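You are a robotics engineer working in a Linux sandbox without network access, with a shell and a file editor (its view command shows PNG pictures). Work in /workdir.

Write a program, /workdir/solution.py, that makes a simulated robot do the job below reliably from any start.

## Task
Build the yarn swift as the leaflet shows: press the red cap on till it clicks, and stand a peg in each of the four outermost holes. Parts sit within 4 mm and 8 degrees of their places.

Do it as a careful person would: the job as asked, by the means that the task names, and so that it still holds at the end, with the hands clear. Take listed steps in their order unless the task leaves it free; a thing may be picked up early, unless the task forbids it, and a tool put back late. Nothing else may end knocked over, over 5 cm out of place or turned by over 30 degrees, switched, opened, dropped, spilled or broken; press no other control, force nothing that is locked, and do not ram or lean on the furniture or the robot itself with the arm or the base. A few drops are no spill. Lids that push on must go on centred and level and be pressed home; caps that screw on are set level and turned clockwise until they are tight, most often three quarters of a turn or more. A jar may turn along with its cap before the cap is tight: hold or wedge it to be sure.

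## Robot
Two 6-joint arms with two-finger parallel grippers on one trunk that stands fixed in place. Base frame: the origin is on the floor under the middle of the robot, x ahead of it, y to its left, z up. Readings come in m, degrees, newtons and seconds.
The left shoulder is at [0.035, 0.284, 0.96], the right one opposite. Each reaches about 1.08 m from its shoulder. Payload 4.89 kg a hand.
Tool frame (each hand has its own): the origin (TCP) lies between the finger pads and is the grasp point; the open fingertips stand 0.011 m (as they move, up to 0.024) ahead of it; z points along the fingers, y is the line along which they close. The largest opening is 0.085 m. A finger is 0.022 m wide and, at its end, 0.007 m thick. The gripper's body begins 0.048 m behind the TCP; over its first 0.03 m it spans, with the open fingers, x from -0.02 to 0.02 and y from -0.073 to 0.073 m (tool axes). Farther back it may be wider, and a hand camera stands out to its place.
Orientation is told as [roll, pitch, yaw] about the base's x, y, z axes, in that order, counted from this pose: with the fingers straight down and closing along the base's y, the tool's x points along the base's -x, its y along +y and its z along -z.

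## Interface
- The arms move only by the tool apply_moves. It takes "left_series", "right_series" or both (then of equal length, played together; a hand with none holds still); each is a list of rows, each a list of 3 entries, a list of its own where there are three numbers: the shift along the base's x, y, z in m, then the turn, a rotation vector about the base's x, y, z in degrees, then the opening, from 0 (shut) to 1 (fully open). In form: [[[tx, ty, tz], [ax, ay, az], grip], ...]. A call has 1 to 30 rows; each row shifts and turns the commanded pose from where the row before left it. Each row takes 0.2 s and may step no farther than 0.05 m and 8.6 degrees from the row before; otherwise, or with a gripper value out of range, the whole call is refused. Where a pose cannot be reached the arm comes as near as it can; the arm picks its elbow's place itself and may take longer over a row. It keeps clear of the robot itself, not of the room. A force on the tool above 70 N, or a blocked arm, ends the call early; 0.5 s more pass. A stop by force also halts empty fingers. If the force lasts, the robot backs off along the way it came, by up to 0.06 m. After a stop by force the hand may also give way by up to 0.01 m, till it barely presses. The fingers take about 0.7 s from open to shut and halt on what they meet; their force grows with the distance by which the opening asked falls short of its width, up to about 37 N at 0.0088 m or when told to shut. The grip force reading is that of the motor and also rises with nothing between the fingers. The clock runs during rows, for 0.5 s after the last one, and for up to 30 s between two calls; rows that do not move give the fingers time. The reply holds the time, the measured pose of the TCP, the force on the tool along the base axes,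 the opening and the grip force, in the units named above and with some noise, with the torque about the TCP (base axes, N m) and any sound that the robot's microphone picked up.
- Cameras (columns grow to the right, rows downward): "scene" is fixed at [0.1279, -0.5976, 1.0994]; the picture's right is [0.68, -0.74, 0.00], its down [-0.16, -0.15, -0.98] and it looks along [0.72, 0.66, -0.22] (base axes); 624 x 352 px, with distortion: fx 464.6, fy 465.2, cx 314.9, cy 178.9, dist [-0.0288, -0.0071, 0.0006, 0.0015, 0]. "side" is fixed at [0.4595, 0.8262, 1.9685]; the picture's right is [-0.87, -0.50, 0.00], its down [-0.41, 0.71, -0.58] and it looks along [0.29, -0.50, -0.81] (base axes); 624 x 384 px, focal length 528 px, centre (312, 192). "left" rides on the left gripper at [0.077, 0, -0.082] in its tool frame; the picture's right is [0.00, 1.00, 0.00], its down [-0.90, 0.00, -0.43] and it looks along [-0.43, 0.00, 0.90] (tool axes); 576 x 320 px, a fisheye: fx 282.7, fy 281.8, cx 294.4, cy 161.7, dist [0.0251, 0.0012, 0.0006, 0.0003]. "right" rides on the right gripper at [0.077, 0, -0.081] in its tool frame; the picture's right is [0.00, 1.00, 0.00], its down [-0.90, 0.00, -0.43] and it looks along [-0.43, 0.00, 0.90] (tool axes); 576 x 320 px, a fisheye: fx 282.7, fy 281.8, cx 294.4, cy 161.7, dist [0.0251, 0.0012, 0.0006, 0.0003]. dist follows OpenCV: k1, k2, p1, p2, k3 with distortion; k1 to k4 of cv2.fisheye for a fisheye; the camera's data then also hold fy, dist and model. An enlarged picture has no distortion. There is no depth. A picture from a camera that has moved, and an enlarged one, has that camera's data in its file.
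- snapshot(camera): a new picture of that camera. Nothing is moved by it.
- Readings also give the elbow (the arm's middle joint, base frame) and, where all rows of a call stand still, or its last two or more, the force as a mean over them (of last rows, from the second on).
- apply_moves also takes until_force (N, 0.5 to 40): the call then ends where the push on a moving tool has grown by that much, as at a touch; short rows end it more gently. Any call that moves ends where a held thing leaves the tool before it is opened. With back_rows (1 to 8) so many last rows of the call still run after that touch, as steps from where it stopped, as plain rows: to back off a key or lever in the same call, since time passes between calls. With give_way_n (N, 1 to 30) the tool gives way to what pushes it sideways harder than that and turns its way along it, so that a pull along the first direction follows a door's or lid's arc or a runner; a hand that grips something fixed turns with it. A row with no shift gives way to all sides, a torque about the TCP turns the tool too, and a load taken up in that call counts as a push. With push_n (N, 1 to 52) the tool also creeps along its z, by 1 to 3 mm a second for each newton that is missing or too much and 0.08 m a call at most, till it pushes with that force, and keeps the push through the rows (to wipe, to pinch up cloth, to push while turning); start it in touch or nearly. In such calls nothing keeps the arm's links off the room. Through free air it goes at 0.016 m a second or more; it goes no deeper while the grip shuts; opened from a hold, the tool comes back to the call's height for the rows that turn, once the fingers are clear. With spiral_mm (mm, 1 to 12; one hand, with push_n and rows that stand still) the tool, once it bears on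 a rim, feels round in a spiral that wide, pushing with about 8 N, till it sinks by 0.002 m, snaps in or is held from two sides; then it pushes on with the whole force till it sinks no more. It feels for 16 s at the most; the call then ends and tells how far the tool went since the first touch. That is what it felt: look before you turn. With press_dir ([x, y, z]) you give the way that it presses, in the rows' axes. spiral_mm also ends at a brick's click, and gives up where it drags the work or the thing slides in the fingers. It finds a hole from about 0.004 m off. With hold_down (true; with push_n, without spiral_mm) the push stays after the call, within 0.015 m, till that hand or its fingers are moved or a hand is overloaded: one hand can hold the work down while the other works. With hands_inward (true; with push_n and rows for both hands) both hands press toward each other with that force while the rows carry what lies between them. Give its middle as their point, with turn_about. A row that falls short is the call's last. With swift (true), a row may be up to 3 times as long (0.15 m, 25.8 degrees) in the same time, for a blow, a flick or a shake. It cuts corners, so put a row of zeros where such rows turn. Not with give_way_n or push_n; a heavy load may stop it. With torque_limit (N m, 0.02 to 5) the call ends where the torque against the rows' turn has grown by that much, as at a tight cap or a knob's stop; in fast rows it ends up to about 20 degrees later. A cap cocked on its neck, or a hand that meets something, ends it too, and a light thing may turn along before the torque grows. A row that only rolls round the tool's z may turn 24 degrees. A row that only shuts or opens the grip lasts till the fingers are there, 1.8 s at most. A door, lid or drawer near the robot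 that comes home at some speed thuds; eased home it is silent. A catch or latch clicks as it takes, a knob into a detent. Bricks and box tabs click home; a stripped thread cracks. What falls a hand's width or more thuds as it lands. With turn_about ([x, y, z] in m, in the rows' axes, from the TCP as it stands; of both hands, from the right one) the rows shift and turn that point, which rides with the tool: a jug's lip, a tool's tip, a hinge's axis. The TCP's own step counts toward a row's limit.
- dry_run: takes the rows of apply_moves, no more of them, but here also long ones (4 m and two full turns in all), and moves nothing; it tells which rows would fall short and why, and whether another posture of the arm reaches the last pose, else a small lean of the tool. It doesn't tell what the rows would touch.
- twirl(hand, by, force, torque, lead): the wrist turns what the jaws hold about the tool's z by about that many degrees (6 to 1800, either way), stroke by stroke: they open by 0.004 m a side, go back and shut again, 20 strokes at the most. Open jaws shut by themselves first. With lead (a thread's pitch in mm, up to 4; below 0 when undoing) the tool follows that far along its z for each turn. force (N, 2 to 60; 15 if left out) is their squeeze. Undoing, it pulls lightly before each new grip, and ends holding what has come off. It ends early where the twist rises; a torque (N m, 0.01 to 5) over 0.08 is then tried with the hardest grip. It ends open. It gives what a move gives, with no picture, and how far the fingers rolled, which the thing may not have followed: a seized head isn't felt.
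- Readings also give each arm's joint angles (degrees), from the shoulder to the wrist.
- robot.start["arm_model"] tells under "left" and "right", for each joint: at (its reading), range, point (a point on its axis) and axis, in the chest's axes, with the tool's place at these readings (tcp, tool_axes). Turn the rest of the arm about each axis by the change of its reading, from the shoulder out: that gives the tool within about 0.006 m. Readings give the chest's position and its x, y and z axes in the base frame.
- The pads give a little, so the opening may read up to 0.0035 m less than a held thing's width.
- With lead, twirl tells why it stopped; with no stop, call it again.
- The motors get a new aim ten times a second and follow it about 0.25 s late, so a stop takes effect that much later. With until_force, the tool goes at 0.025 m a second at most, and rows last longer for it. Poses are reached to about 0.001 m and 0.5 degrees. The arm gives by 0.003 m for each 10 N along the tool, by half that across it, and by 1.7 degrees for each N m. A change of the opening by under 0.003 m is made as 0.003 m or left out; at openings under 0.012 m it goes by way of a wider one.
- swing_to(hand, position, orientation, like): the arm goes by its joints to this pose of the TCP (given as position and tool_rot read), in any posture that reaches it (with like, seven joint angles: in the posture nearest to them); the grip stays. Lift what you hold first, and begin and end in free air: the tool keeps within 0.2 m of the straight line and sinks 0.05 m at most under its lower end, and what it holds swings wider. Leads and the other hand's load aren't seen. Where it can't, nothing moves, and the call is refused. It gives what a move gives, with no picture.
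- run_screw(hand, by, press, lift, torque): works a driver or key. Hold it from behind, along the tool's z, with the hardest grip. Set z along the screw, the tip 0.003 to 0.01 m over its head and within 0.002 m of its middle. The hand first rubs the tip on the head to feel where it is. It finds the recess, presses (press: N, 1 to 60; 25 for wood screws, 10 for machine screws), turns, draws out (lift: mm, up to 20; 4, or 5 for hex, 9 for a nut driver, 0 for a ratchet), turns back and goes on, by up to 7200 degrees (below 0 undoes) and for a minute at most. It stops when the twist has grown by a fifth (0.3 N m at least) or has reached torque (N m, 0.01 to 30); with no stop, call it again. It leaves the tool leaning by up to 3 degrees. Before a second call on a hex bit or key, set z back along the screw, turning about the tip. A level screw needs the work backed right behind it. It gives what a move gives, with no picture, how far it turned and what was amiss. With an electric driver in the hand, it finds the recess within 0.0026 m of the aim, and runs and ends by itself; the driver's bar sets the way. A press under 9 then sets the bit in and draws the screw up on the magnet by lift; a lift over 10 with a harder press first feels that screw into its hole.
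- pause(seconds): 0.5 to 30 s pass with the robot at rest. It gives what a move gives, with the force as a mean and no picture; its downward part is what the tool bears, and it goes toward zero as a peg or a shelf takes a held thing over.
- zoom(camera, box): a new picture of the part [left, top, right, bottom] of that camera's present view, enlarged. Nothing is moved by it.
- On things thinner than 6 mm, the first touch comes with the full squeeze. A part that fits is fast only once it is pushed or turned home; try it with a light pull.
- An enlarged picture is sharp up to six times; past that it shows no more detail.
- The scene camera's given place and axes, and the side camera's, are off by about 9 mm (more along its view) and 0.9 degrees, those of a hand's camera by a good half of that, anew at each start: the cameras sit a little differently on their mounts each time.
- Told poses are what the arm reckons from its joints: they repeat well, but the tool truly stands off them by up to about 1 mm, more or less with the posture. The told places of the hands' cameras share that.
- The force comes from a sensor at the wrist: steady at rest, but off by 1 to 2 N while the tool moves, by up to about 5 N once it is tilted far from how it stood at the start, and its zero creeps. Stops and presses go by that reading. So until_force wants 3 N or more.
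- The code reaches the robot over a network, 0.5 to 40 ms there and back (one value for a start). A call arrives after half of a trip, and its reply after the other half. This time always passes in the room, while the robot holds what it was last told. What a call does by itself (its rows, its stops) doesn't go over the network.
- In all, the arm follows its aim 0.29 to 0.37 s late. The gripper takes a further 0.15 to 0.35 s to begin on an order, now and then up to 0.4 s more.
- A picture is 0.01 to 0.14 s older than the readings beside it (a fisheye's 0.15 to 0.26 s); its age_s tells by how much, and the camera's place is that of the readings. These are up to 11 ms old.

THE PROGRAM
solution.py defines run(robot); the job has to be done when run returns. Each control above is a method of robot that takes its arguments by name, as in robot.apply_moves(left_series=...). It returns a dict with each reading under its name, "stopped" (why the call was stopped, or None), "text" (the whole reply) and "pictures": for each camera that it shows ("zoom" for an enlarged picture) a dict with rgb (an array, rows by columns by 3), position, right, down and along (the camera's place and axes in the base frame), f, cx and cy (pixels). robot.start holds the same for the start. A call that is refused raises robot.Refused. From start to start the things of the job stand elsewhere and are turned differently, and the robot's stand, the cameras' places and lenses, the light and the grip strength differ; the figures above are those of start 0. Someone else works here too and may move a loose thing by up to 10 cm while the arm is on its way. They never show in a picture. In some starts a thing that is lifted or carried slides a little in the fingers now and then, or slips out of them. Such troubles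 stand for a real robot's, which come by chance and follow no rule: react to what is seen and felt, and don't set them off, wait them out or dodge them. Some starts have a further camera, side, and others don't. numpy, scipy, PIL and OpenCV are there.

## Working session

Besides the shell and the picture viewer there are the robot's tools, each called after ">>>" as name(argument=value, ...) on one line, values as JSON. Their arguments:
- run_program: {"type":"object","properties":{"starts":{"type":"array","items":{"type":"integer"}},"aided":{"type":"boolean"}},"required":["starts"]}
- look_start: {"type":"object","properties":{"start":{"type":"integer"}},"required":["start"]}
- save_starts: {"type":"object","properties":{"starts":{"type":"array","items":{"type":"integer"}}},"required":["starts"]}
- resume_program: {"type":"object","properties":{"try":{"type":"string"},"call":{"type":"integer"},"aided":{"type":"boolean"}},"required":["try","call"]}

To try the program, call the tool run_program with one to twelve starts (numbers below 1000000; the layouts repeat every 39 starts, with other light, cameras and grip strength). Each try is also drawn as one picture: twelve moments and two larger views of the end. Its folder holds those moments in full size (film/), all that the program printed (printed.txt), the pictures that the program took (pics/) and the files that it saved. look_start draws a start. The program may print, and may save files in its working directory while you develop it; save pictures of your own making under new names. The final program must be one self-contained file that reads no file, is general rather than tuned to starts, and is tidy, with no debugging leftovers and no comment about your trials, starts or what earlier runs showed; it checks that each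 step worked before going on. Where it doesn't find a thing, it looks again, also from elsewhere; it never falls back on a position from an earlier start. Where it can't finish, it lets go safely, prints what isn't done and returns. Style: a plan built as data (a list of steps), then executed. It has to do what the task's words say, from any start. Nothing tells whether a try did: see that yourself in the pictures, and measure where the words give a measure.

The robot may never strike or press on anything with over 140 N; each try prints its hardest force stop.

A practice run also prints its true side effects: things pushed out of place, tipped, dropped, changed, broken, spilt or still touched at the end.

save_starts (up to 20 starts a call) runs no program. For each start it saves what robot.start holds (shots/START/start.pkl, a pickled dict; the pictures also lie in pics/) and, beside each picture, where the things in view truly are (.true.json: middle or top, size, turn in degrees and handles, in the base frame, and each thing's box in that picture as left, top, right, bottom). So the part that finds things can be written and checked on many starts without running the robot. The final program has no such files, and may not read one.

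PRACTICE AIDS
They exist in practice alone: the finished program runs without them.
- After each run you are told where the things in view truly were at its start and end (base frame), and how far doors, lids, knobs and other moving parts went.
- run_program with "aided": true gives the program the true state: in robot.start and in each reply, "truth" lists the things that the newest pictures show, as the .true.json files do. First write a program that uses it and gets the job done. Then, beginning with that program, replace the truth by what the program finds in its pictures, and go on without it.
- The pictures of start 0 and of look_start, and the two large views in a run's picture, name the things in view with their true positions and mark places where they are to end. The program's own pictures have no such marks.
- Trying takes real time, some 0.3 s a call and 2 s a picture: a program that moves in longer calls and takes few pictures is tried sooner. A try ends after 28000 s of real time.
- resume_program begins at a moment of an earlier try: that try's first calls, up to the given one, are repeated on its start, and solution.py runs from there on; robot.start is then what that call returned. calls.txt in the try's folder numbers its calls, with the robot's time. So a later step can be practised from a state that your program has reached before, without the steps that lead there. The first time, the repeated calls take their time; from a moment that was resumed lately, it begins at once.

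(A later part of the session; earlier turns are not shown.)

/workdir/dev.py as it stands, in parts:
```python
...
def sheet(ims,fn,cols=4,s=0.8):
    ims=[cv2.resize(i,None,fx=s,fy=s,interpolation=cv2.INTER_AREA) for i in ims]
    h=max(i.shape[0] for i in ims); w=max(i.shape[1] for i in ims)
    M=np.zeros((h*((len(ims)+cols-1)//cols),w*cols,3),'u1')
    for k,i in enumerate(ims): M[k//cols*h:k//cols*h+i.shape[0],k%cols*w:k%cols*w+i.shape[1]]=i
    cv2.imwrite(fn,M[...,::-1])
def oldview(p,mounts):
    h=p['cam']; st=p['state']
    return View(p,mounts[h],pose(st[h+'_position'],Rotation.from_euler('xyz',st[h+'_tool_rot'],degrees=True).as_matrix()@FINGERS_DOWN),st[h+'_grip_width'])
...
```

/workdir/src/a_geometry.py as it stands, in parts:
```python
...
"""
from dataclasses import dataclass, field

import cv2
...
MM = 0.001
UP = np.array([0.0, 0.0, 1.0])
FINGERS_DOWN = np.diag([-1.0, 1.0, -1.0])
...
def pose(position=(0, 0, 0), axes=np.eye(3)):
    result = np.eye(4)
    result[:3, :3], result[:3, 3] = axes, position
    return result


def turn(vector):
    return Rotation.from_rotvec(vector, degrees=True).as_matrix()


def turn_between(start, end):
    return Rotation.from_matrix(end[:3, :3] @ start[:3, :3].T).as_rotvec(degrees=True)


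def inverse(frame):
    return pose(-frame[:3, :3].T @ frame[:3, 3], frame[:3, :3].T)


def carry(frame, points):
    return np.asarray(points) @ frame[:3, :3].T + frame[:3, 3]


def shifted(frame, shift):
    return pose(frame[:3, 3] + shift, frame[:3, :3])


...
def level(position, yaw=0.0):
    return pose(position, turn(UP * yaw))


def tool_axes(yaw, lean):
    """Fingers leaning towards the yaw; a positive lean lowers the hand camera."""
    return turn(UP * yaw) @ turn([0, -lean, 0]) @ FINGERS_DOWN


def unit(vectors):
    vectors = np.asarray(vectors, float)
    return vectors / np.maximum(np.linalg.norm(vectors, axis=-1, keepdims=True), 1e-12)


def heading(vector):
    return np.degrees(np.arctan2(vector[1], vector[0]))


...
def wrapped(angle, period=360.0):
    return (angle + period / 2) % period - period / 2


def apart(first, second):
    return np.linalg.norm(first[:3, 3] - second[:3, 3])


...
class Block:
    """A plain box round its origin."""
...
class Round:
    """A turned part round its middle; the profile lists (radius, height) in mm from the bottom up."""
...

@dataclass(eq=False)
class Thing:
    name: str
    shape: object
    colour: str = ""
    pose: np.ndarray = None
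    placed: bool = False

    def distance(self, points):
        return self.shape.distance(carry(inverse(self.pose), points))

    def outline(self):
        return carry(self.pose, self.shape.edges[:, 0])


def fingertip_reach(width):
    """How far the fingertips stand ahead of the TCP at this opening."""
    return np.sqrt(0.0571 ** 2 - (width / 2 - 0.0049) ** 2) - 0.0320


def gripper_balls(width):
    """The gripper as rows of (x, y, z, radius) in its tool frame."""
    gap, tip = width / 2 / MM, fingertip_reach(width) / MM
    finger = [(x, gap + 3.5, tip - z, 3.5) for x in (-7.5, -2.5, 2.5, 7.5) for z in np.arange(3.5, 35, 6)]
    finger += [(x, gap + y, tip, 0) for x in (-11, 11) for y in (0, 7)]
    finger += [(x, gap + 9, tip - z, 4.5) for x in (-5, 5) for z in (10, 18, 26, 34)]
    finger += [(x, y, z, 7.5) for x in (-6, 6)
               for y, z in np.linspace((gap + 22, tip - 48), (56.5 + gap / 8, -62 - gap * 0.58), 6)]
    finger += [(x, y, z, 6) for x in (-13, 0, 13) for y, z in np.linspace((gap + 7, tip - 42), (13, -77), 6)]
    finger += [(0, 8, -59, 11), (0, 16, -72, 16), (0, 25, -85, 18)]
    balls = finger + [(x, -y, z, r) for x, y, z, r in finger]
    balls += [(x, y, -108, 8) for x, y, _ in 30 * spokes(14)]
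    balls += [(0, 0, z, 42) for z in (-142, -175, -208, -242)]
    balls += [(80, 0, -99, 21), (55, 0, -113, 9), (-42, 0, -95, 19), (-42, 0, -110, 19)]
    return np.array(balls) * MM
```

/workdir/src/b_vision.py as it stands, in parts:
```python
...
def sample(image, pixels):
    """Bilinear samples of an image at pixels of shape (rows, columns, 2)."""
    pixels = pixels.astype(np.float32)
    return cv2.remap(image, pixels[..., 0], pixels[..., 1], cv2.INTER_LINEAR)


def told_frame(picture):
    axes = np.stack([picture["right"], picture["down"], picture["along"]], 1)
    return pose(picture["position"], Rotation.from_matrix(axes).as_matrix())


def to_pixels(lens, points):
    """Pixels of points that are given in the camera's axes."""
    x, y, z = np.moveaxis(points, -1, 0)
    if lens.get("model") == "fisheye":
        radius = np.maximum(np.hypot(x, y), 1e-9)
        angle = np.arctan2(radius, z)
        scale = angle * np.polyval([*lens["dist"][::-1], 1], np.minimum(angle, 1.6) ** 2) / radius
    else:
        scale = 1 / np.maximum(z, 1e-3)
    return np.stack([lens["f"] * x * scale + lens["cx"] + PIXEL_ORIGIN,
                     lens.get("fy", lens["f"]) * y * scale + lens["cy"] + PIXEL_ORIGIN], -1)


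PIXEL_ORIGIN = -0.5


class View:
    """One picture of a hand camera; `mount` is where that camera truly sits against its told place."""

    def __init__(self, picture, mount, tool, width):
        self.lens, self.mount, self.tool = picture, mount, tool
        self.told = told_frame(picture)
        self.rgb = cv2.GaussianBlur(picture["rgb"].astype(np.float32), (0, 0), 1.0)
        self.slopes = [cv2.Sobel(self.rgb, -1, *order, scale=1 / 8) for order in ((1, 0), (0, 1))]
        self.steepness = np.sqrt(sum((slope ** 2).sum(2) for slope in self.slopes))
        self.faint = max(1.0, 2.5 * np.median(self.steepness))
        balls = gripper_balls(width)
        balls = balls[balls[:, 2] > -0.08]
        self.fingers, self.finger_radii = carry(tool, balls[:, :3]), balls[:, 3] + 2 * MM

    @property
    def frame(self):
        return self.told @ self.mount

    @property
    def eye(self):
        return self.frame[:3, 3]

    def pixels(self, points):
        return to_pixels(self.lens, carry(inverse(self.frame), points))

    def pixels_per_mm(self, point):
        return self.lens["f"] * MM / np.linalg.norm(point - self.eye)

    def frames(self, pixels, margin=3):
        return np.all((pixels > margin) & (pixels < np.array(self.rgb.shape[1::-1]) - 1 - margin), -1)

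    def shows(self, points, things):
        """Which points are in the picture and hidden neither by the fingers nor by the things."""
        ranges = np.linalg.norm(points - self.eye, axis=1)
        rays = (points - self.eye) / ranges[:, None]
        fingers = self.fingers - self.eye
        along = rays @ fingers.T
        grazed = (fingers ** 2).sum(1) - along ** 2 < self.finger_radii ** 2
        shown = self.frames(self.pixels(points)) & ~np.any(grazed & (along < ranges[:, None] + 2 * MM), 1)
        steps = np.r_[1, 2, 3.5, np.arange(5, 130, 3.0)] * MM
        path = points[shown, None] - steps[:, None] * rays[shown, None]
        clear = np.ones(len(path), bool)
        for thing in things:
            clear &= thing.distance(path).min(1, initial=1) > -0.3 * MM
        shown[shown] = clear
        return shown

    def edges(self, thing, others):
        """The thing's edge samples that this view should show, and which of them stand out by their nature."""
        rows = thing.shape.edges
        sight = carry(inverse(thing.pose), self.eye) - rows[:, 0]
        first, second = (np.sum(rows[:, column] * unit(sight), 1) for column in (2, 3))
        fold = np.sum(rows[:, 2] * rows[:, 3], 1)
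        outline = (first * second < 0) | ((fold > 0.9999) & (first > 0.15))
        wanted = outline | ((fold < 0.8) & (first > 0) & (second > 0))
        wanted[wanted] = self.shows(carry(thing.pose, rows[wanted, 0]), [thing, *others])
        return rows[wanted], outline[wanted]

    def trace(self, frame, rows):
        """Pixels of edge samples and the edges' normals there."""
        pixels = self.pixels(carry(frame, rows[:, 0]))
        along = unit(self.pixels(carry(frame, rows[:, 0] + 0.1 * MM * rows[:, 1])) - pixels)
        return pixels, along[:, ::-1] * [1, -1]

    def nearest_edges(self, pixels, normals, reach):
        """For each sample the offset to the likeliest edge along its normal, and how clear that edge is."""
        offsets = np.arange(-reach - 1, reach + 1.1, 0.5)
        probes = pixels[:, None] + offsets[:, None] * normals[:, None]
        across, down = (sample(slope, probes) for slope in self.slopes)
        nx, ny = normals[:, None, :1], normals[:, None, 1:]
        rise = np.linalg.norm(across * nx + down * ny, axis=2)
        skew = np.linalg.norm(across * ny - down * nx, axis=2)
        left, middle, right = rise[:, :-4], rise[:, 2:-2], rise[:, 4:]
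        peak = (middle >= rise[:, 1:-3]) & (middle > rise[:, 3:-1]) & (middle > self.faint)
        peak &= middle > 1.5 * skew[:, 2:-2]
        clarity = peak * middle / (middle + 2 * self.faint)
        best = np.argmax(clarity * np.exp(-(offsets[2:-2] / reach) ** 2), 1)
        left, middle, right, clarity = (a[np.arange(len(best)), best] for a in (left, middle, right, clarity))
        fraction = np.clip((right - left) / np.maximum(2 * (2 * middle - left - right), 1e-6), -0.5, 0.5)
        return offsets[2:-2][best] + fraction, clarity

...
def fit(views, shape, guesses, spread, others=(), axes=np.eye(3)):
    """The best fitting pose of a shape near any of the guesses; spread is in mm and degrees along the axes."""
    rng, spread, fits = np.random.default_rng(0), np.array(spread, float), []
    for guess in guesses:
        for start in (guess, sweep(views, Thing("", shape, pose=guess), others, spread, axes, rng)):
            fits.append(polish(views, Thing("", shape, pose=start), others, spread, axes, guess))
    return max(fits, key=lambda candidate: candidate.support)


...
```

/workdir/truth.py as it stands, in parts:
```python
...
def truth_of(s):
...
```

```bash
cd /workdir && cat > t_ortho.py <<'EOF'
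exec(open('dev.py').read()); from truth import *
CELL=0.003
xs,ys=np.arange(0.5,1.15,CELL),np.arange(-0.65,0.65,CELL)
def ortho(V,z):
    G=np.stack(np.meshgrid(xs,ys,[z],indexing='ij'),-1)[:,:,0]
    acc=0;wt=0
    for v in V:
        px=v.pixels(G)
        m=np.ones(v.rgb.shape[:2],np.float32)
        for p,r in zip(v.fingers,v.finger_radii):
            cv2.circle(m,tuple(int(a) for a in v.pixels(p)),int(r/MM*v.pixels_per_mm(p)*1.3+2),0,-1)
        w=sample(m,px)*(unit(v.eye-G)[...,2])**4
        acc=acc+sample(v.rgb,px)*w[...,None]; wt=wt+w
    return (acc/np.maximum(wt,1e-6)[...,None]).astype('u1')
ims=[]
for s in (1,2,3,4,5,6,9,12,13,15,17,19):
    L=pickle.load(open(f'runs/007_start{s}/log.pkl','rb'))
    V=[oldview(p,{'left':np.eye(4),'right':np.eye(4)}) for p in L]
    ims.append(ortho(V,0.765)[::-1,::-1].copy())
sheet(ims,'tmp/a.png',3,1.2)
EOF
python3 t_ortho.py
```

```text
(no output)
```

View /workdir/tmp/a.png

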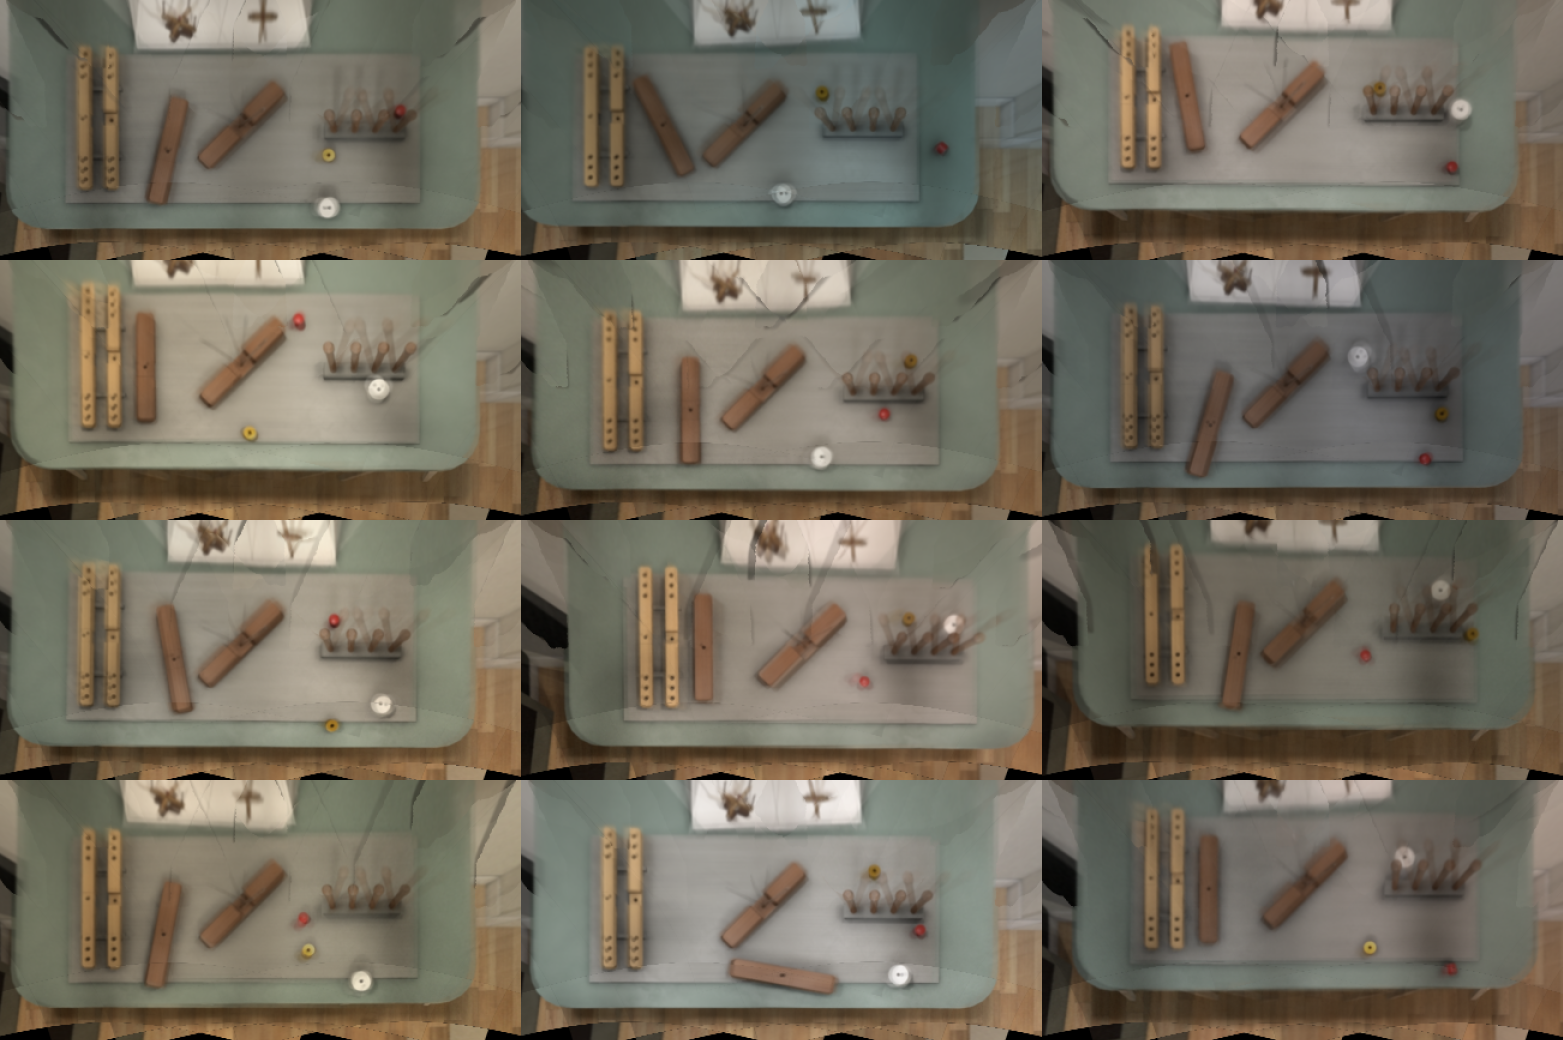

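```bash
cd /workdir && python3 - <<'EOF'
s=open('src/b_vision.py').read()
s=s.replace('''PIXEL_ORIGIN = -0.5


''','').replace('''    return np.stack([lens["f"] * x * scale + lens["cx"] + PIXEL_ORIGIN,
                     lens.get("fy", lens["f"]) * y * scale + lens["cy"] + PIXEL_ORIGIN], -1)''','''    return np.stack([lens["f"] * x * scale + lens["cx"], lens.get("fy", lens["f"]) * y * scale + lens["cy"]], -1) - 0.5''')
open('src/b_vision.py','w').write(s)
EOF
cat > src/c_survey.py <<'EOF'


# ---------------------------------------------------------------- finding things on the table

CELL = 3 * MM
MAP_X, MAP_Y = np.arange(0.45, 1.2, CELL), np.arange(-0.7, 0.7, CELL)
TINT_OF_LOG_RGB = np.array([[1, -1, 0], [0, 1, -1], [1 / 9, 1 / 9, 1 / 9]], np.float32).T
TINTS = {"dark wood": (0.25, 0.18, -0.07), "light wood": (0.17, 0.26, 0.03), "brass": (0.2, 0.65, -0.04),
         "red": (0.6, 0.0, -0.08), "white": (0.0, 0.0, 0.13)}


def map_points(height):
    return np.stack(np.meshgrid(MAP_X, MAP_Y, [height], indexing="ij"), -1)[:, :, 0]


def contrast_kernel(outline, gap, band, solid=True):
    """Averages a map inside the outline (or along its inner edge) and subtracts the band around it."""
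    half = int((np.abs(outline).max() + gap + band) / CELL) + 2
    inside = np.zeros((2 * half + 1,) * 2, np.uint8)
    cv2.fillConvexPoly(inside, cv2.convexHull(np.round(outline[:, 1::-1] / CELL + half).astype(np.int32)), 1)
    away = (ndimage.distance_transform_edt(1 - inside) - ndimage.distance_transform_edt(inside)) * CELL
    core, ring = (away < 0) & (solid | (away >= -band)), (away > gap) & (away <= gap + band)
    return (core / core.sum() - ring / ring.sum()).astype(np.float32)


class Survey:
    """Overview pictures merged into colour maps of the table as seen from above."""

    def __init__(self, views, height):
        self.views, self.height, self.layers = views, height, {}
        self.pictures = [self.tinted(view) for view in views]
        coarse = cv2.resize(self.merged(height), None, fx=1 / 6, fy=1 / 6, interpolation=cv2.INTER_AREA)
        self.background = cv2.resize(ndimage.median_filter(coarse, (13, 15, 1)), (len(MAP_Y), len(MAP_X)))

    def tinted(self, view):
        """The picture's tints against its commonest one, with a fourth channel that is zero on the fingers."""
        free = np.ones(view.rgb.shape[:2], np.float32)
        for centre, radius in zip(view.fingers, view.finger_radii):
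            size = 1.3 * radius / MM * view.pixels_per_mm(centre) + 2
            cv2.circle(free, view.pixels(centre).astype(int).tolist(), int(size), 0, -1)
        picture = np.dstack([np.log(view.rgb + 4) @ TINT_OF_LOG_RGB, free])
        middle = sample(picture, view.pixels(map_points(self.height)[75:185:3, 100:370:3]))
        picture[..., :3] -= np.median(middle[middle[..., 3] > 0.99], 0)[:3]
        return picture

    def merged(self, height):
        if height not in self.layers:
            points, total, weights = map_points(height), 0, 1e-6
            for view, picture in zip(self.views, self.pictures):
                seen = sample(picture, view.pixels(points))
                weight = (seen[..., 3:] > 0.99) * unit(view.eye - points)[..., 2:] ** 4
                total, weights = total + weight * seen[..., :3], weights + weight
            self.layers[height] = (total / weights).astype(np.float32)
        return self.layers[height]

    def likeness(self, colour, heights):
        """From 0 to 1, how much each cell has this colour at all of these heights over the board."""
        tints = np.mean([self.merged(self.height + height) for height in heights], 0) - self.background
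        wanted = np.array(TINTS[colour], np.float32)
        strength = np.clip(tints @ wanted / (wanted @ wanted), 0, 1)
        return (strength * np.clip((unit(tints) @ unit(wanted) - 0.6) / 0.3, 0, 1)).astype(np.float32)

    def board(self, shape):
        """The board's pose: it is less green than the table round it."""
        redness = np.clip(self.merged(self.height)[..., 0] - self.background[..., 0], -0.08, 0.05)
        best = (-np.inf, None)
        for yaw in np.arange(-30, 31, 1.5):
            kernel = contrast_kernel(shape.edges[:, 0] @ turn(UP * yaw).T, 0, 15 * MM, solid=False)
            scores = cv2.filter2D(redness, -1, kernel, borderType=cv2.BORDER_CONSTANT)
            row, column = np.unravel_index(scores.argmax(), scores.shape)
            if scores.max() > best[0]:
                best = (scores.max(), level((MAP_X[row], MAP_Y[column], self.height - shape.height / 2), yaw))
        return best[1]

    def spots(self, thing, stance, allowed):
        """The likeliest (score, pose) of the thing standing this way, among the allowed cells."""
        outline = thing.shape.edges[:, 0] @ stance.T
        rise = -outline[:, 2].min()
        heights = np.arange(0.5, 2, 0.4) * rise if rise > 30 * MM else [15 * MM]
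        likeness = self.likeness(thing.colour, heights)
        length, width = np.ptp(outline[:, :2], axis=0)
        yaws = np.arange(-90, 90, 4) if length > 1.5 * width else [0]
        scores = np.stack([cv2.filter2D(likeness, -1, contrast_kernel(0.85 * outline @ turn(UP * yaw).T, 12 * MM, 12 * MM)
                                        if length < 0.06 else
                                        contrast_kernel(outline @ turn(UP * yaw).T, 9 * MM, 12 * MM)) for yaw in yaws])
        best = scores.max(0) * allowed
        peaks = np.argwhere((best == ndimage.maximum_filter(best, 15)) & (best > 0.12))
        return [(best[row, column], pose((MAP_X[row], MAP_Y[column], self.height + rise),
                                         turn(UP * yaws[scores[:, row, column].argmax()]) @ stance))
                for row, column in peaks]
EOF
cat > t_det.py <<'EOF'
exec(open('dev.py').read()); from truth import *
SPINDLE=Round([(4,0),(4,90),(2.5,92)]); FOOT=Bar((260,44,28),5,45.2,1,spindle=SPINDLE); CROSS=Bar((260,44,28),5,45.2,-1,bore=9.4)
ARM=Bar((340,30,18),5,31.2,1,[(100,11),(125,11),(150,11)],9.3); HUB=Round([(24,0),(24,30)],(9,9)); COLLAR=Round([(15,0),(15,16)],(9,9)); CAP=Round([(13,0),(13,19),(5,23)],(9,0))
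PEG=Round([(3.5,0),(5,2),(5,16),(8,16),(8,88),(10.5,94),(10.5,99),(6,104)])
BOARD=Block(.38,.88,.009)
ims=[]
for s in (1,2,3,4,5,6,9,12,13,15,17,19):
    L=pickle.load(open(f'runs/007_start{s}/log.pkl','rb')); T,sp=truth_of(s)
    V=[oldview(p,{'left':np.eye(4),'right':np.eye(4)}) for p in L]
    t=time.time(); S=Survey(V,0.749); B=S.board(BOARD)
    print(s,'board',(B[:2,3]-[sp[0]+.005,sp[1]])*1e3,round(heading(B[:3,0]),1),round(time.time()-t,1))
    loc=carry(inverse(B),map_points(.749)); allowed=(loc[...,0]<0.2)&(loc[...,0]>-0.26)&(np.abs(loc[...,1])<0.56)
    T=[t for t in T if t['name']!='spindle foot']+[dict(name='cross foot',centre=[*sp,.763],yaw=-45)]
    for name,sh,col in(('cross foot',CROSS,'dark wood'),('swift arm',ARM,'light wood'),('yarn peg',PEG,'dark wood'),('swift hub',HUB,'white'),('brass collar',COLLAR,'brass'),('spindle cap',CAP,'red')):
        c=sorted(S.spots(Thing(name,sh,col),np.eye(3),allowed),key=lambda a:-a[0])
        tt=[t for t in T if t['name']==name]
        out=[]
        for sc,p in c[:len(tt)+3]:
            d=min(tt,key=lambda t:np.linalg.norm(p[:2,3]-t['centre'][:2])); e=np.linalg.norm(p[:2,3]-d['centre'][:2])*1e3
            out.append(f"{sc:.2f}({e:.0f}"+(f",{wrapped(heading(p[:3,0])-d['yaw'],180):.0f})" if sh in(CROSS,ARM) else ')') if e<25 else f"X{sc:.2f}")
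        print('    ',name,*out)
    ims.append((np.dstack([S.likeness('dark wood',np.arange(.5,2,.4)*.052),S.likeness('white',[.015]),S.likeness('brass',[.015])])*255).astype('u1')[::-1,::-1].copy())
sheet(ims,'tmp/a.png',3,1.1)
EOF
python3 t_det.py
```

```text
1 board [-3.  5.] 0.0 1.4
     cross foot 0.92(2,-1) 0.90(4,0) X0.56 X0.53 X0.45
     swift arm 0.81(14,2) 0.75(12,2) X0.62 X0.50 X0.50
     yarn peg 0.81(6) 0.80(4) 0.74(7) 0.63(13) X0.51 X0.49 X0.38
     swift hub 0.94(9) X0.64 X0.32 X0.29
     brass collar 0.89(4) X0.39 X0.36 X0.29
     spindle cap 0.89(8) X0.23 X0.21 X0.20
2 board [ 0. -3.] 0.0 1.4
     cross foot 0.86(6,-1) 0.85(6,-1) X0.47 X0.47 X0.37
     swift arm 0.81(11,2) 0.69(11,2) X0.57 X0.48 X0.43
     yarn peg 0.76(3) 0.75(3) 0.73(3) 0.73(0) X0.44 X0.42 X0.40
     swift hub 0.72(6) X0.48 X0.35 X0.25
     brass collar 0.99(2) X0.36 X0.36 X0.27
     spindle cap 1.00(6) X0.22 X0.19 X0.19
3 board [-5.  5.] 0.0 1.4
     cross foot 0.88(2,-1) 0.82(8,0) X0.43 X0.38 X0.30
     swift arm 0.74(13,2) 0.58(10,2) X0.56 X0.47 X0.23
     yarn peg 0.77(2) 0.76(1) 0.69(2) 0.66(2) X0.59 X0.49 X0.40
     swift hub 0.96(7) X0.30 X0.26 X0.24
     brass collar 0.88(9) X0.36 X0.35 X0.28
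     spindle cap 0.97(8) X0.24 X0.21 X0.21
4 board [ 1. -4.] 0.0 1.5
     cross foot 0.86(6,-1) 0.78(7,2) X0.39 X0.34 X0.30
     swift arm 0.66(14,2) 0.51(6,2) X0.51 X0.50 X0.19
     yarn peg 0.78(9) 0.76(6) 0.75(7) 0.70(8) X0.46 X0.40 X0.38
     swift hub 0.93(8) X0.50 X0.29 X0.26
     brass collar 0.97(0) X0.36 X0.35 X0.26
     spindle cap 0.95(2) X0.20 X0.20 X0.18
5 board [-9. -1.] 0.0 1.4
     cross foot 0.89(4,-1) 0.87(4,2) X0.58 X0.55 X0.48
     swift arm 0.83(1,2) 0.70(2,2) X0.54 X0.47 X0.39
     yarn peg 0.84(4) 0.77(6) 0.75(8) 0.75(7) X0.75 X0.53 X0.43
     swift hub 0.86(6) X0.61 X0.25 X0.17
     brass collar 0.95(9) X0.37 X0.34 X0.30
     spindle cap 0.97(8) X0.21 X0.19 X0.19
6 board [ 0. -4.] 0.0 1.2
     cross foot 0.90(9,-1) 0.84(5,3) X0.61 X0.58 X0.49
     swift arm 0.83(13,2) 0.77(8,2) X0.52 X0.50 X0.48
     yarn peg 0.83(10) 0.82(8) 0.78(9) 0.76(10) X0.64 X0.53 X0.51
     swift hub 0.87(13) X0.47 X0.34 X0.27
     brass collar 1.00(9) X0.37 X0.37 X0.29
     spindle cap 0.99(8) X0.21 X0.19 X0.19
9 board [3. 5.] 0.0 1.3
     cross foot 0.86(9,-1) 0.85(8,-1) X0.55 X0.55 X0.50
     swift arm 0.78(16,-2) 0.69(12,-2) X0.54 X0.42 X0.42
     yarn peg 0.79(5) 0.78(3) 0.75(3) 0.73(6) X0.59 X0.46 X0.46
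     swift hub 0.88(5) X0.47 X0.24 X0.18
     brass collar 0.99(8) X0.38 X0.37 X0.28
     spindle cap 0.93(4) X0.20 X0.20 X0.18
12 board [-6.  6.] 0.0 0.9
     cross foot 0.85(1,-1) 0.71(8,2) X0.39 X0.31 X0.30
     swift arm 0.75(14,2) 0.58(12,2) X0.50 X0.50 X0.45
     yarn peg 0.73(3) 0.72(7) X0.71 0.70(6) 0.67(7) X0.46 X0.42
     swift hub 0.59(4) X0.37 X0.32 X0.27
     brass collar 0.84(9) X0.30 X0.28 X0.26
     spindle cap 0.88(4) X0.22 X0.21 X0.21
13 board [1. 4.] 0.0 1.3
     cross foot 0.88(11,-1) 0.88(4,-1) X0.54 X0.51 X0.41
     swift arm 0.82(12,2) 0.80(12,2) X0.61 X0.51 X0.36
     yarn peg 0.77(7) 0.77(4) 0.76(5) 0.74(4) X0.64 X0.45 X0.36
     swift hub 0.91(13) X0.42 X0.40 X0.32
     brass collar 0.98(13) X0.38 X0.33 X0.30
     spindle cap 0.93(4) X0.22 X0.17 X0.16
15 board [0. 2.] 0.0 1.2
     cross foot 0.91(2,-1) 0.87(3,1) X0.58 X0.56 X0.43
     swift arm 0.87(5,-2) 0.74(3,-2) X0.62 X0.52 X0.49
     yarn peg 0.79(12) 0.78(12) 0.78(9) 0.75(6) X0.52 X0.43 X0.43
     swift hub 0.96(7) X0.47 X0.28 X0.28
     brass collar 0.85(3) X0.39 X0.38 X0.31
     spindle cap 0.92(4) X0.21 X0.20 X0.17
17 board [-6.  2.] 0.0 1.0
     cross foot 0.92(1,-1) 0.73(1,2) X0.58 X0.57 X0.56
     swift arm 0.83(9,2) 0.81(5,2) X0.47 X0.46 X0.46
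     yarn peg 0.79(2) 0.78(4) 0.77(1) 0.77(5) X0.67 X0.48 X0.44
     swift hub 0.91(1) X0.37 X0.20 X0.19
     brass collar 0.93(6) X0.36 X0.36 X0.29
     spindle cap 0.99(4) X0.23 X0.21 X0.20
19 board [1. 1.] 0.0 1.0
     cross foot 0.88(4,-1) 0.80(2,-2) X0.39 X0.37 X0.32
     swift arm 0.70(3,-2) 0.61(4,-2) X0.55 X0.46 X0.25
     yarn peg 0.76(2) 0.74(8) 0.72(11) 0.71(4) X0.70 X0.41 X0.36
     swift hub 0.70(17) X0.42 X0.28 X0.27
     brass collar 0.92(1) X0.37 X0.32 X0.30
     spindle cap 0.95(4) X0.24 X0.20 X0.20
```

```bash
cd /workdir && python3 - <<'EOF'
s=open('src/b_vision.py').read()
a=s.index('class View:'); b=s.index('    @property\n    def frame')
s=s[:a]+'''class Sight:
    """What a hand camera can see; `mount` is where that camera truly sits against its told place."""

    def __init__(self, lens, told, mount, tool, width):
        self.lens, self.told, self.mount = lens, told, mount
        self.size = np.array(lens["rgb"].shape[1::-1])
        balls = gripper_balls(width)
        balls = balls[balls[:, 2] > -0.08]
        self.fingers, self.finger_radii = carry(tool, balls[:, :3]), balls[:, 3] + 2 * MM

'''+s[b:]
s=s.replace('np.array(self.rgb.shape[1::-1]) - 1 - margin','self.size - 1 - margin')
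s=s.replace('''    def edges(self, thing, others):
        """The thing's edge samples that this view should show, and which of them stand out by their nature."""
        rows = thing.shape.edges
''','''    def facing(self, thing):
        """The thing's edge samples that face the camera, and which of them belong to an outline."""
        rows = thing.shape.edges
''').replace('''        wanted[wanted] = self.shows(carry(thing.pose, rows[wanted, 0]), [thing, *others])
        return rows[wanted], outline[wanted]
''','''        return rows[wanted], outline[wanted]

    def edges(self, thing, others):
        """Of the edge samples that face the camera, those that nothing hides."""
        rows, outline = self.facing(thing)
        shown = self.shows(carry(thing.pose, rows[:, 0]), [thing, *others])
        return rows[shown], outline[shown]
''')
s=s.replace('''    def nearest_edges(self''','''
class View(Sight):
    """A picture of a hand camera, prepared for finding edges."""

    def __init__(self, picture, mount, tool, width):
        super().__init__(picture, told_frame(picture), mount, tool, width)
        self.rgb = cv2.GaussianBlur(picture["rgb"].astype(np.float32), (0, 0), 1.0)
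        self.slopes = [cv2.Sobel(self.rgb, -1, *order, scale=1 / 8) for order in ((1, 0), (0, 1))]
        self.steepness = np.sqrt(sum((slope ** 2).sum(2) for slope in self.slopes))
        self.faint = max(1.0, 2.5 * np.median(self.steepness))

    def nearest_edges(self''')
s=s.replace('''        for thing in things:
            clear &= thing.distance(path).min(1, initial=1) > -0.3 * MM
''','''        for thing in things:
            if len(path) and thing.distance(path[::4, ::4]).min() < 0.03:
                clear &= thing.distance(path).min(1) > -0.3 * MM
''')
open('src/b_vision.py','w').write(s)

s=open('src/a_geometry.py').read()
s=s.replace('''from dataclasses import dataclass, field
''','''from dataclasses import dataclass, field, replace
from functools import lru_cache
''')
s=s.replace('''def carry(frame, points):
    return np.asarray(points) @ frame[:3, :3].T + frame[:3, 3]


def shifted(frame, shift):
    return pose(frame[:3, 3] + shift, frame[:3, :3])
''','''def carry(frame, points):
    return np.asarray(points) @ frame[:3, :3].T + frame[:3, 3]


def raised(frames, height):
    return pose(UP * height) @ frames
''')
s=s.replace('''def heading(vector):''','''def dot(first, second):
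    return np.sum(first * second, -1)


def heading(vector):''')
a=s.index('@dataclass(eq=False)\nclass Thing'); b=s.index('def fingertip_reach')
s=s[:a]+'''@dataclass(eq=False)
class Thing:
    shape: object
    pose: np.ndarray = None

    def distance(self, points):
        return self.shape.distance(carry(inverse(self.pose), points))

    def outline(self):
        return carry(self.pose, self.shape.edges[:, 0])


'''+s[b:]
s=s.replace('def gripper_balls(width):','@lru_cache\ndef gripper_balls(width):')
open('src/a_geometry.py','w').write(s)
s=open('src/b_vision.py').read()
s=s.replace('Thing("", shape, pose=guess)','Thing(shape, guess)').replace('Thing("", shape, pose=start)','Thing(shape, start)')
open('src/b_vision.py','w').write(s)

s=open('src/c_survey.py').read()
a=s.index('        scores = np.stack([cv2.filter2D'); b=s.index('        best = scores.max(0)')
s=s[:a]+'''        outline *= 0.85 if length < 0.06 else 1
        kernels = (contrast_kernel(outline @ turn(UP * yaw).T, 10 * MM, 12 * MM) for yaw in yaws)
        scores = np.stack([cv2.filter2D(likeness, -1, kernel) for kernel in kernels])
'''+s[b:]
open('src/c_survey.py','w').write(s)
EOF
cat > src/d_arm.py <<'EOF'


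# ---------------------------------------------------------------- the arms

FULL_OPENING = 0.085


class Setback(Exception):
    """A step did not go as planned."""


def straight(start, goal, step):
    """Poses along the straight way to the goal, at most a step and 7 degrees apart."""
    shift, rotation = goal[:3, 3] - start[:3, 3], turn_between(start, goal)
    count = int(np.ceil(max(np.linalg.norm(shift) / step, np.linalg.norm(rotation) / 7, 1)))
    return [pose(start[:3, 3] + shift * share, turn(rotation * share) @ start[:3, :3])
            for share in np.arange(1, count + 1) / count]


class Arm:
    """One arm with its gripper and camera. `load` is the part it holds, `hold` that part's pose in the tool."""

    def __init__(self, robot, side):
        self.robot, self.side = robot, side
        model = robot.start["arm_model"][side]
        base, shoulder, _, elbow, wrist, bend, roll = np.array(model["point"])
        across = np.array(model["axis"][1])
        self.base = pose(base + robot.start["chest position"])
        self.mirror = np.diag([1, -np.sign(base[1]), 1, 1])
        self.upper = np.linalg.norm(np.cross(elbow - shoulder, across))
        self.fore = np.linalg.norm(np.cross(wrist - elbow, across))
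        self.offset = abs((roll - base) @ across)
        self.link, self.hand = np.linalg.norm(roll - bend), np.linalg.norm(model["tcp"] - roll)
        self.home = self.on_own_side((0.5, 0.5, 1.08), 0)
        self.load, self.hold, self.grip, self.heard = None, None, 1.0, ""
        self.read(robot.start)
        self.lens, self.mount = robot.start["pictures"][side], np.eye(4)
        self.camera = inverse(self.tool) @ told_frame(self.lens)

    def on_own_side(self, position, lean):
        return pose(np.array(position) * [1, np.sign(self.base[1, 3]), 1], tool_axes(0, lean))

    def joints(self, tools):
        """Swing, shoulder, elbow, wrist link, bend and roll angles (radians); out of reach the elbow stays bent."""
        local = self.mirror @ inverse(self.base) @ tools @ self.mirror
        thumb, along = local[..., :3, 0], local[..., :3, 2]
        x, y, _ = np.moveaxis(wrist := local[..., :3, 3] - self.hand * along, -1, 0)
        swing = np.arctan2(y, x) - np.arcsin(np.minimum(self.offset / np.hypot(x, y), 1))
        ahead = np.stack([np.cos(swing), np.sin(swing), 0 * swing], -1)
        side = np.cross(UP, ahead)
        link = unit(np.cross(along, side))
        out, high = dot(wrist - self.link * link, ahead), dot(wrist - self.link * link, UP)
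        stretch = (out ** 2 + high ** 2 - self.upper ** 2 - self.fore ** 2) / (2 * self.upper * self.fore)
        elbow = np.arccos(np.clip(stretch, -1, 0.99))
        shoulder = np.arctan2(out, high) - np.arctan2(self.fore * np.sin(elbow), self.upper + self.fore * np.cos(elbow))
        return np.stack([swing, shoulder, elbow, np.arctan2(dot(link, ahead), link[..., 2]),
                         np.arccos(np.clip(dot(along, side), -1, 1)),
                         np.arctan2(-dot(thumb, np.cross(along, link)), -dot(thumb, link))], -1)

    def chain(self, joints):
        """The tool poses at these angles, and the three points of the wrist."""
        swing, shoulder, elbow, pitch, bend, roll = np.moveaxis(joints, -1, 0)[..., None]
        ahead = np.concatenate([np.cos(swing), np.sin(swing), 0 * swing], -1)
        side = np.cross(UP, ahead)
        upper, fore, link = (np.sin(angle) * ahead + np.cos(angle) * UP for angle in (shoulder, shoulder + elbow, pitch))
        along = np.cos(bend) * side + np.sin(bend) * np.cross(side, link)
        thumb = -np.cos(roll) * link - np.sin(roll) * np.cross(along, link)
        points = np.cumsum([self.upper * upper + self.fore * fore, self.offset * side, self.link * link,
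                            self.hand * along], 0)
        tools = np.tile(np.eye(4), (*joints.shape[:-1], 1, 1))
        tools[..., :3, :] = np.stack([thumb, np.cross(along, thumb), along, points[3]], -1)
        wrist = carry(self.base @ self.mirror, np.moveaxis(points[:3], 0, -2))
        return self.base @ self.mirror @ tools @ self.mirror, wrist

    def strain(self, tools):
        """Zero for tool poses that the arm takes with ease, infinite for those it cannot take."""
        _, _, elbow, pitch, bend, roll = np.moveaxis(np.degrees(self.joints(tools)), -1, 0)
        margin = np.min([elbow - 12, 60 - np.abs(bend - 90), 168 - np.abs(roll), 65 - np.abs(pitch - 85)], 0)
        return np.where(margin > 0, (np.maximum(25 - margin, 0) / 12) ** 2, np.inf)

    def gaps(self, tools, width, things):
        """The room between the hand (with its wrist and its load) at each tool pose and each of the things."""
        balls = gripper_balls(round(width, 3))
        if self.load:
            points = carry(self.hold, self.load.shape.edges[::5, 0])
            balls = np.r_[balls, np.c_[points, np.zeros(len(points))]]
        centres = balls[:, :3] @ tools[:, :3, :3].transpose(0, 2, 1) + tools[:, None, :3, 3]
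        centres = np.concatenate([centres, self.chain(self.joints(tools))[1]], 1)
        radii = np.r_[balls[:, 3], [0.06] * 3]
        return np.stack([(thing.distance(centres) - radii).min(1) for thing in things], 1)

    def read(self, reply):
        axes = Rotation.from_euler("xyz", reply[f"{self.side}_tool_rot"], degrees=True).as_matrix()
        self.tool = pose(reply[f"{self.side}_position"], axes @ FINGERS_DOWN)
        self.width = reply[f"{self.side}_grip_width"]
        if self.load:
            self.load.pose = self.tool @ self.hold

    def follow(self, tools, **options):
        """Moves through the tool poses; tells whether the touch asked for by until_force ended the move."""
        rows = [[(after[:3, 3] - before[:3, 3]).tolist(), turn_between(before, after).tolist(), self.grip]
                for before, after in zip([self.tool, *tools], tools)]
        for first in range(0, len(rows), 30):
            reply = self.robot.apply_moves(**{f"{self.side}_series": rows[first:first + 30]}, **options)
            self.read(reply)
            self.heard += reply["text"]
            if self.load and self.width < self.load.span - 6 * MM:
                raise Setback(f"the {self.load.name} left the fingers")
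            if reply["stopped"]:
                if "as much as was asked" not in reply["stopped"]:
                    raise Setback(reply["stopped"])
                return True
        return False

    def move(self, goal, step=0.03, **options):
        return self.follow(straight(self.tool, goal, step), **options)

    def open_to(self, width):
        grip = float(np.clip(width / FULL_OPENING, 0, 1))
        if grip != self.grip:
            self.grip = grip
            self.follow([self.tool])

    def sight(self, tool):
        return Sight(self.lens, tool @ self.camera, self.mount, tool, round(self.width, 3))

    def overview(self):
        picture = self.robot.snapshot(camera=self.side)["pictures"][self.side]
        return View(picture, self.mount, self.tool, round(self.width, 3))

    def close_up(self, points, margin):
        """An enlarged picture of these points with a margin round them."""
        sight = self.sight(self.tool)
        pixels = sight.pixels(points)
        low, high = np.clip([pixels.min(0), pixels.max(0)], 0, sight.size)
        half = np.max(high - low) / 2 + margin / MM * sight.pixels_per_mm(points.mean(0))
        half = np.minimum(max(half, 48), sight.size / 2)
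        centre = np.clip((low + high) / 2, half, sight.size - half)
        reply = self.robot.zoom(camera=self.side, box=np.r_[centre - half, centre + half].astype(int).tolist())
        return View(reply["pictures"]["zoom"], self.mount, self.tool, round(self.width, 3))
EOF
cat > t_ik.py <<'EOF'
exec(open('dev.py').read())
class R: start=pickle.load(open('shots/0/start.pkl','rb'))
for side,cases in (('right',[((0.7694,0.1154,0.936),-10,30),((0.8672,-0.0059,0.9456),80,25),((0.7535,-0.158,0.8276),0,-15)]),('left',[((0.7834,0.0363,0.936),30,30),((0.8672,0.1959,0.9456),-80,25)])):
    a=Arm(R,side); print(a.upper,a.fore,a.offset,a.link,a.hand)
    T=np.array([pose(p,tool_axes(y,l)) for p,y,l in cases]); J=a.joints(T); D=np.degrees(J); D[:,3]=D[:,1]+D[:,2]+90-D[:,3]
    print(D, np.abs(a.chain(J)[0]-T).max(), a.strain(T), np.degrees(a.joints(a.tool)))
EOF
python3 t_ik.py
```

```text
0.42499081974368036 0.3920046501818536 0.13392632999999998 0.14142174514550437 0.14200014084500057
[[ 31.42  57.19  61.39 141.99 109.32  37.38]
 [ 15.18  57.38  53.92 122.51  67.51 -62.59]
 [  9.79  48.47  79.45 113.13  87.48   9.46]] 2.220446049250313e-16 [0. 0. 0.] [ 10.91   8.13 104.06  89.9   90.02  10.91]
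0.42499362423961184 0.3920045085561291 0.13396788999999998 0.14148423940495988 0.14200003521126323
[[ 22.51  48.78  76.79 144.93 113.37  48.47]
 [  2.23  47.98  70.03 123.65  65.6  -76.55]] 2.220446049250313e-16 [0. 0.] [ 10.55   0.78 115.73  90.    90.    10.55]
```

```bash
cd /workdir && python3 - <<'EOF'
s=open('src/d_arm.py').read()
s=s.replace('''        base, shoulder, _, elbow, wrist, bend, roll = np.array(model["point"])
        across = np.array(model["axis"][1])
''','''        base, shoulder, _, elbow, wrist, bend, _ = np.array(model["point"])
        _, across, _, _, _, link, along = np.array(model["axis"])
''').replace('''        self.offset = abs((roll - base) @ across)
        self.link, self.hand = np.linalg.norm(roll - bend), np.linalg.norm(model["tcp"] - roll)
''','''        self.offset = abs((bend - base) @ across)
        self.link, self.hand = np.abs(np.array([link, along]) @ (model["tcp"] - bend))
''')
open('src/d_arm.py','w').write(s)
EOF
python3 t_ik.py
```

```text
0.42499081974368036 0.3920046501818536 0.13397660999999997 0.09998045000000004 0.24203411999999996
[[ 33.8   51.66  55.62 129.91 110.25  39.71]
 [ 12.57  55.83  41.69 107.67  67.03 -65.37]
 [  9.47  50.43  61.1   96.72  87.56   9.15]] 4.440892098500626e-16 [0. 0. 0.] [10.9  10.16 86.51 89.9  90.02 10.9 ]
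0.42499362423961184 0.3920045085561291 0.13395622999999998 0.10005696000000001 0.24203924999999998
[[ 25.56  43.7   69.23 131.01 114.35  51.62]
 [ -0.76  46.4   57.71 108.39  65.35 -79.83]] 2.220446049250313e-16 [0. 0.] [10.55  1.78 99.21 90.   90.   10.55]
```

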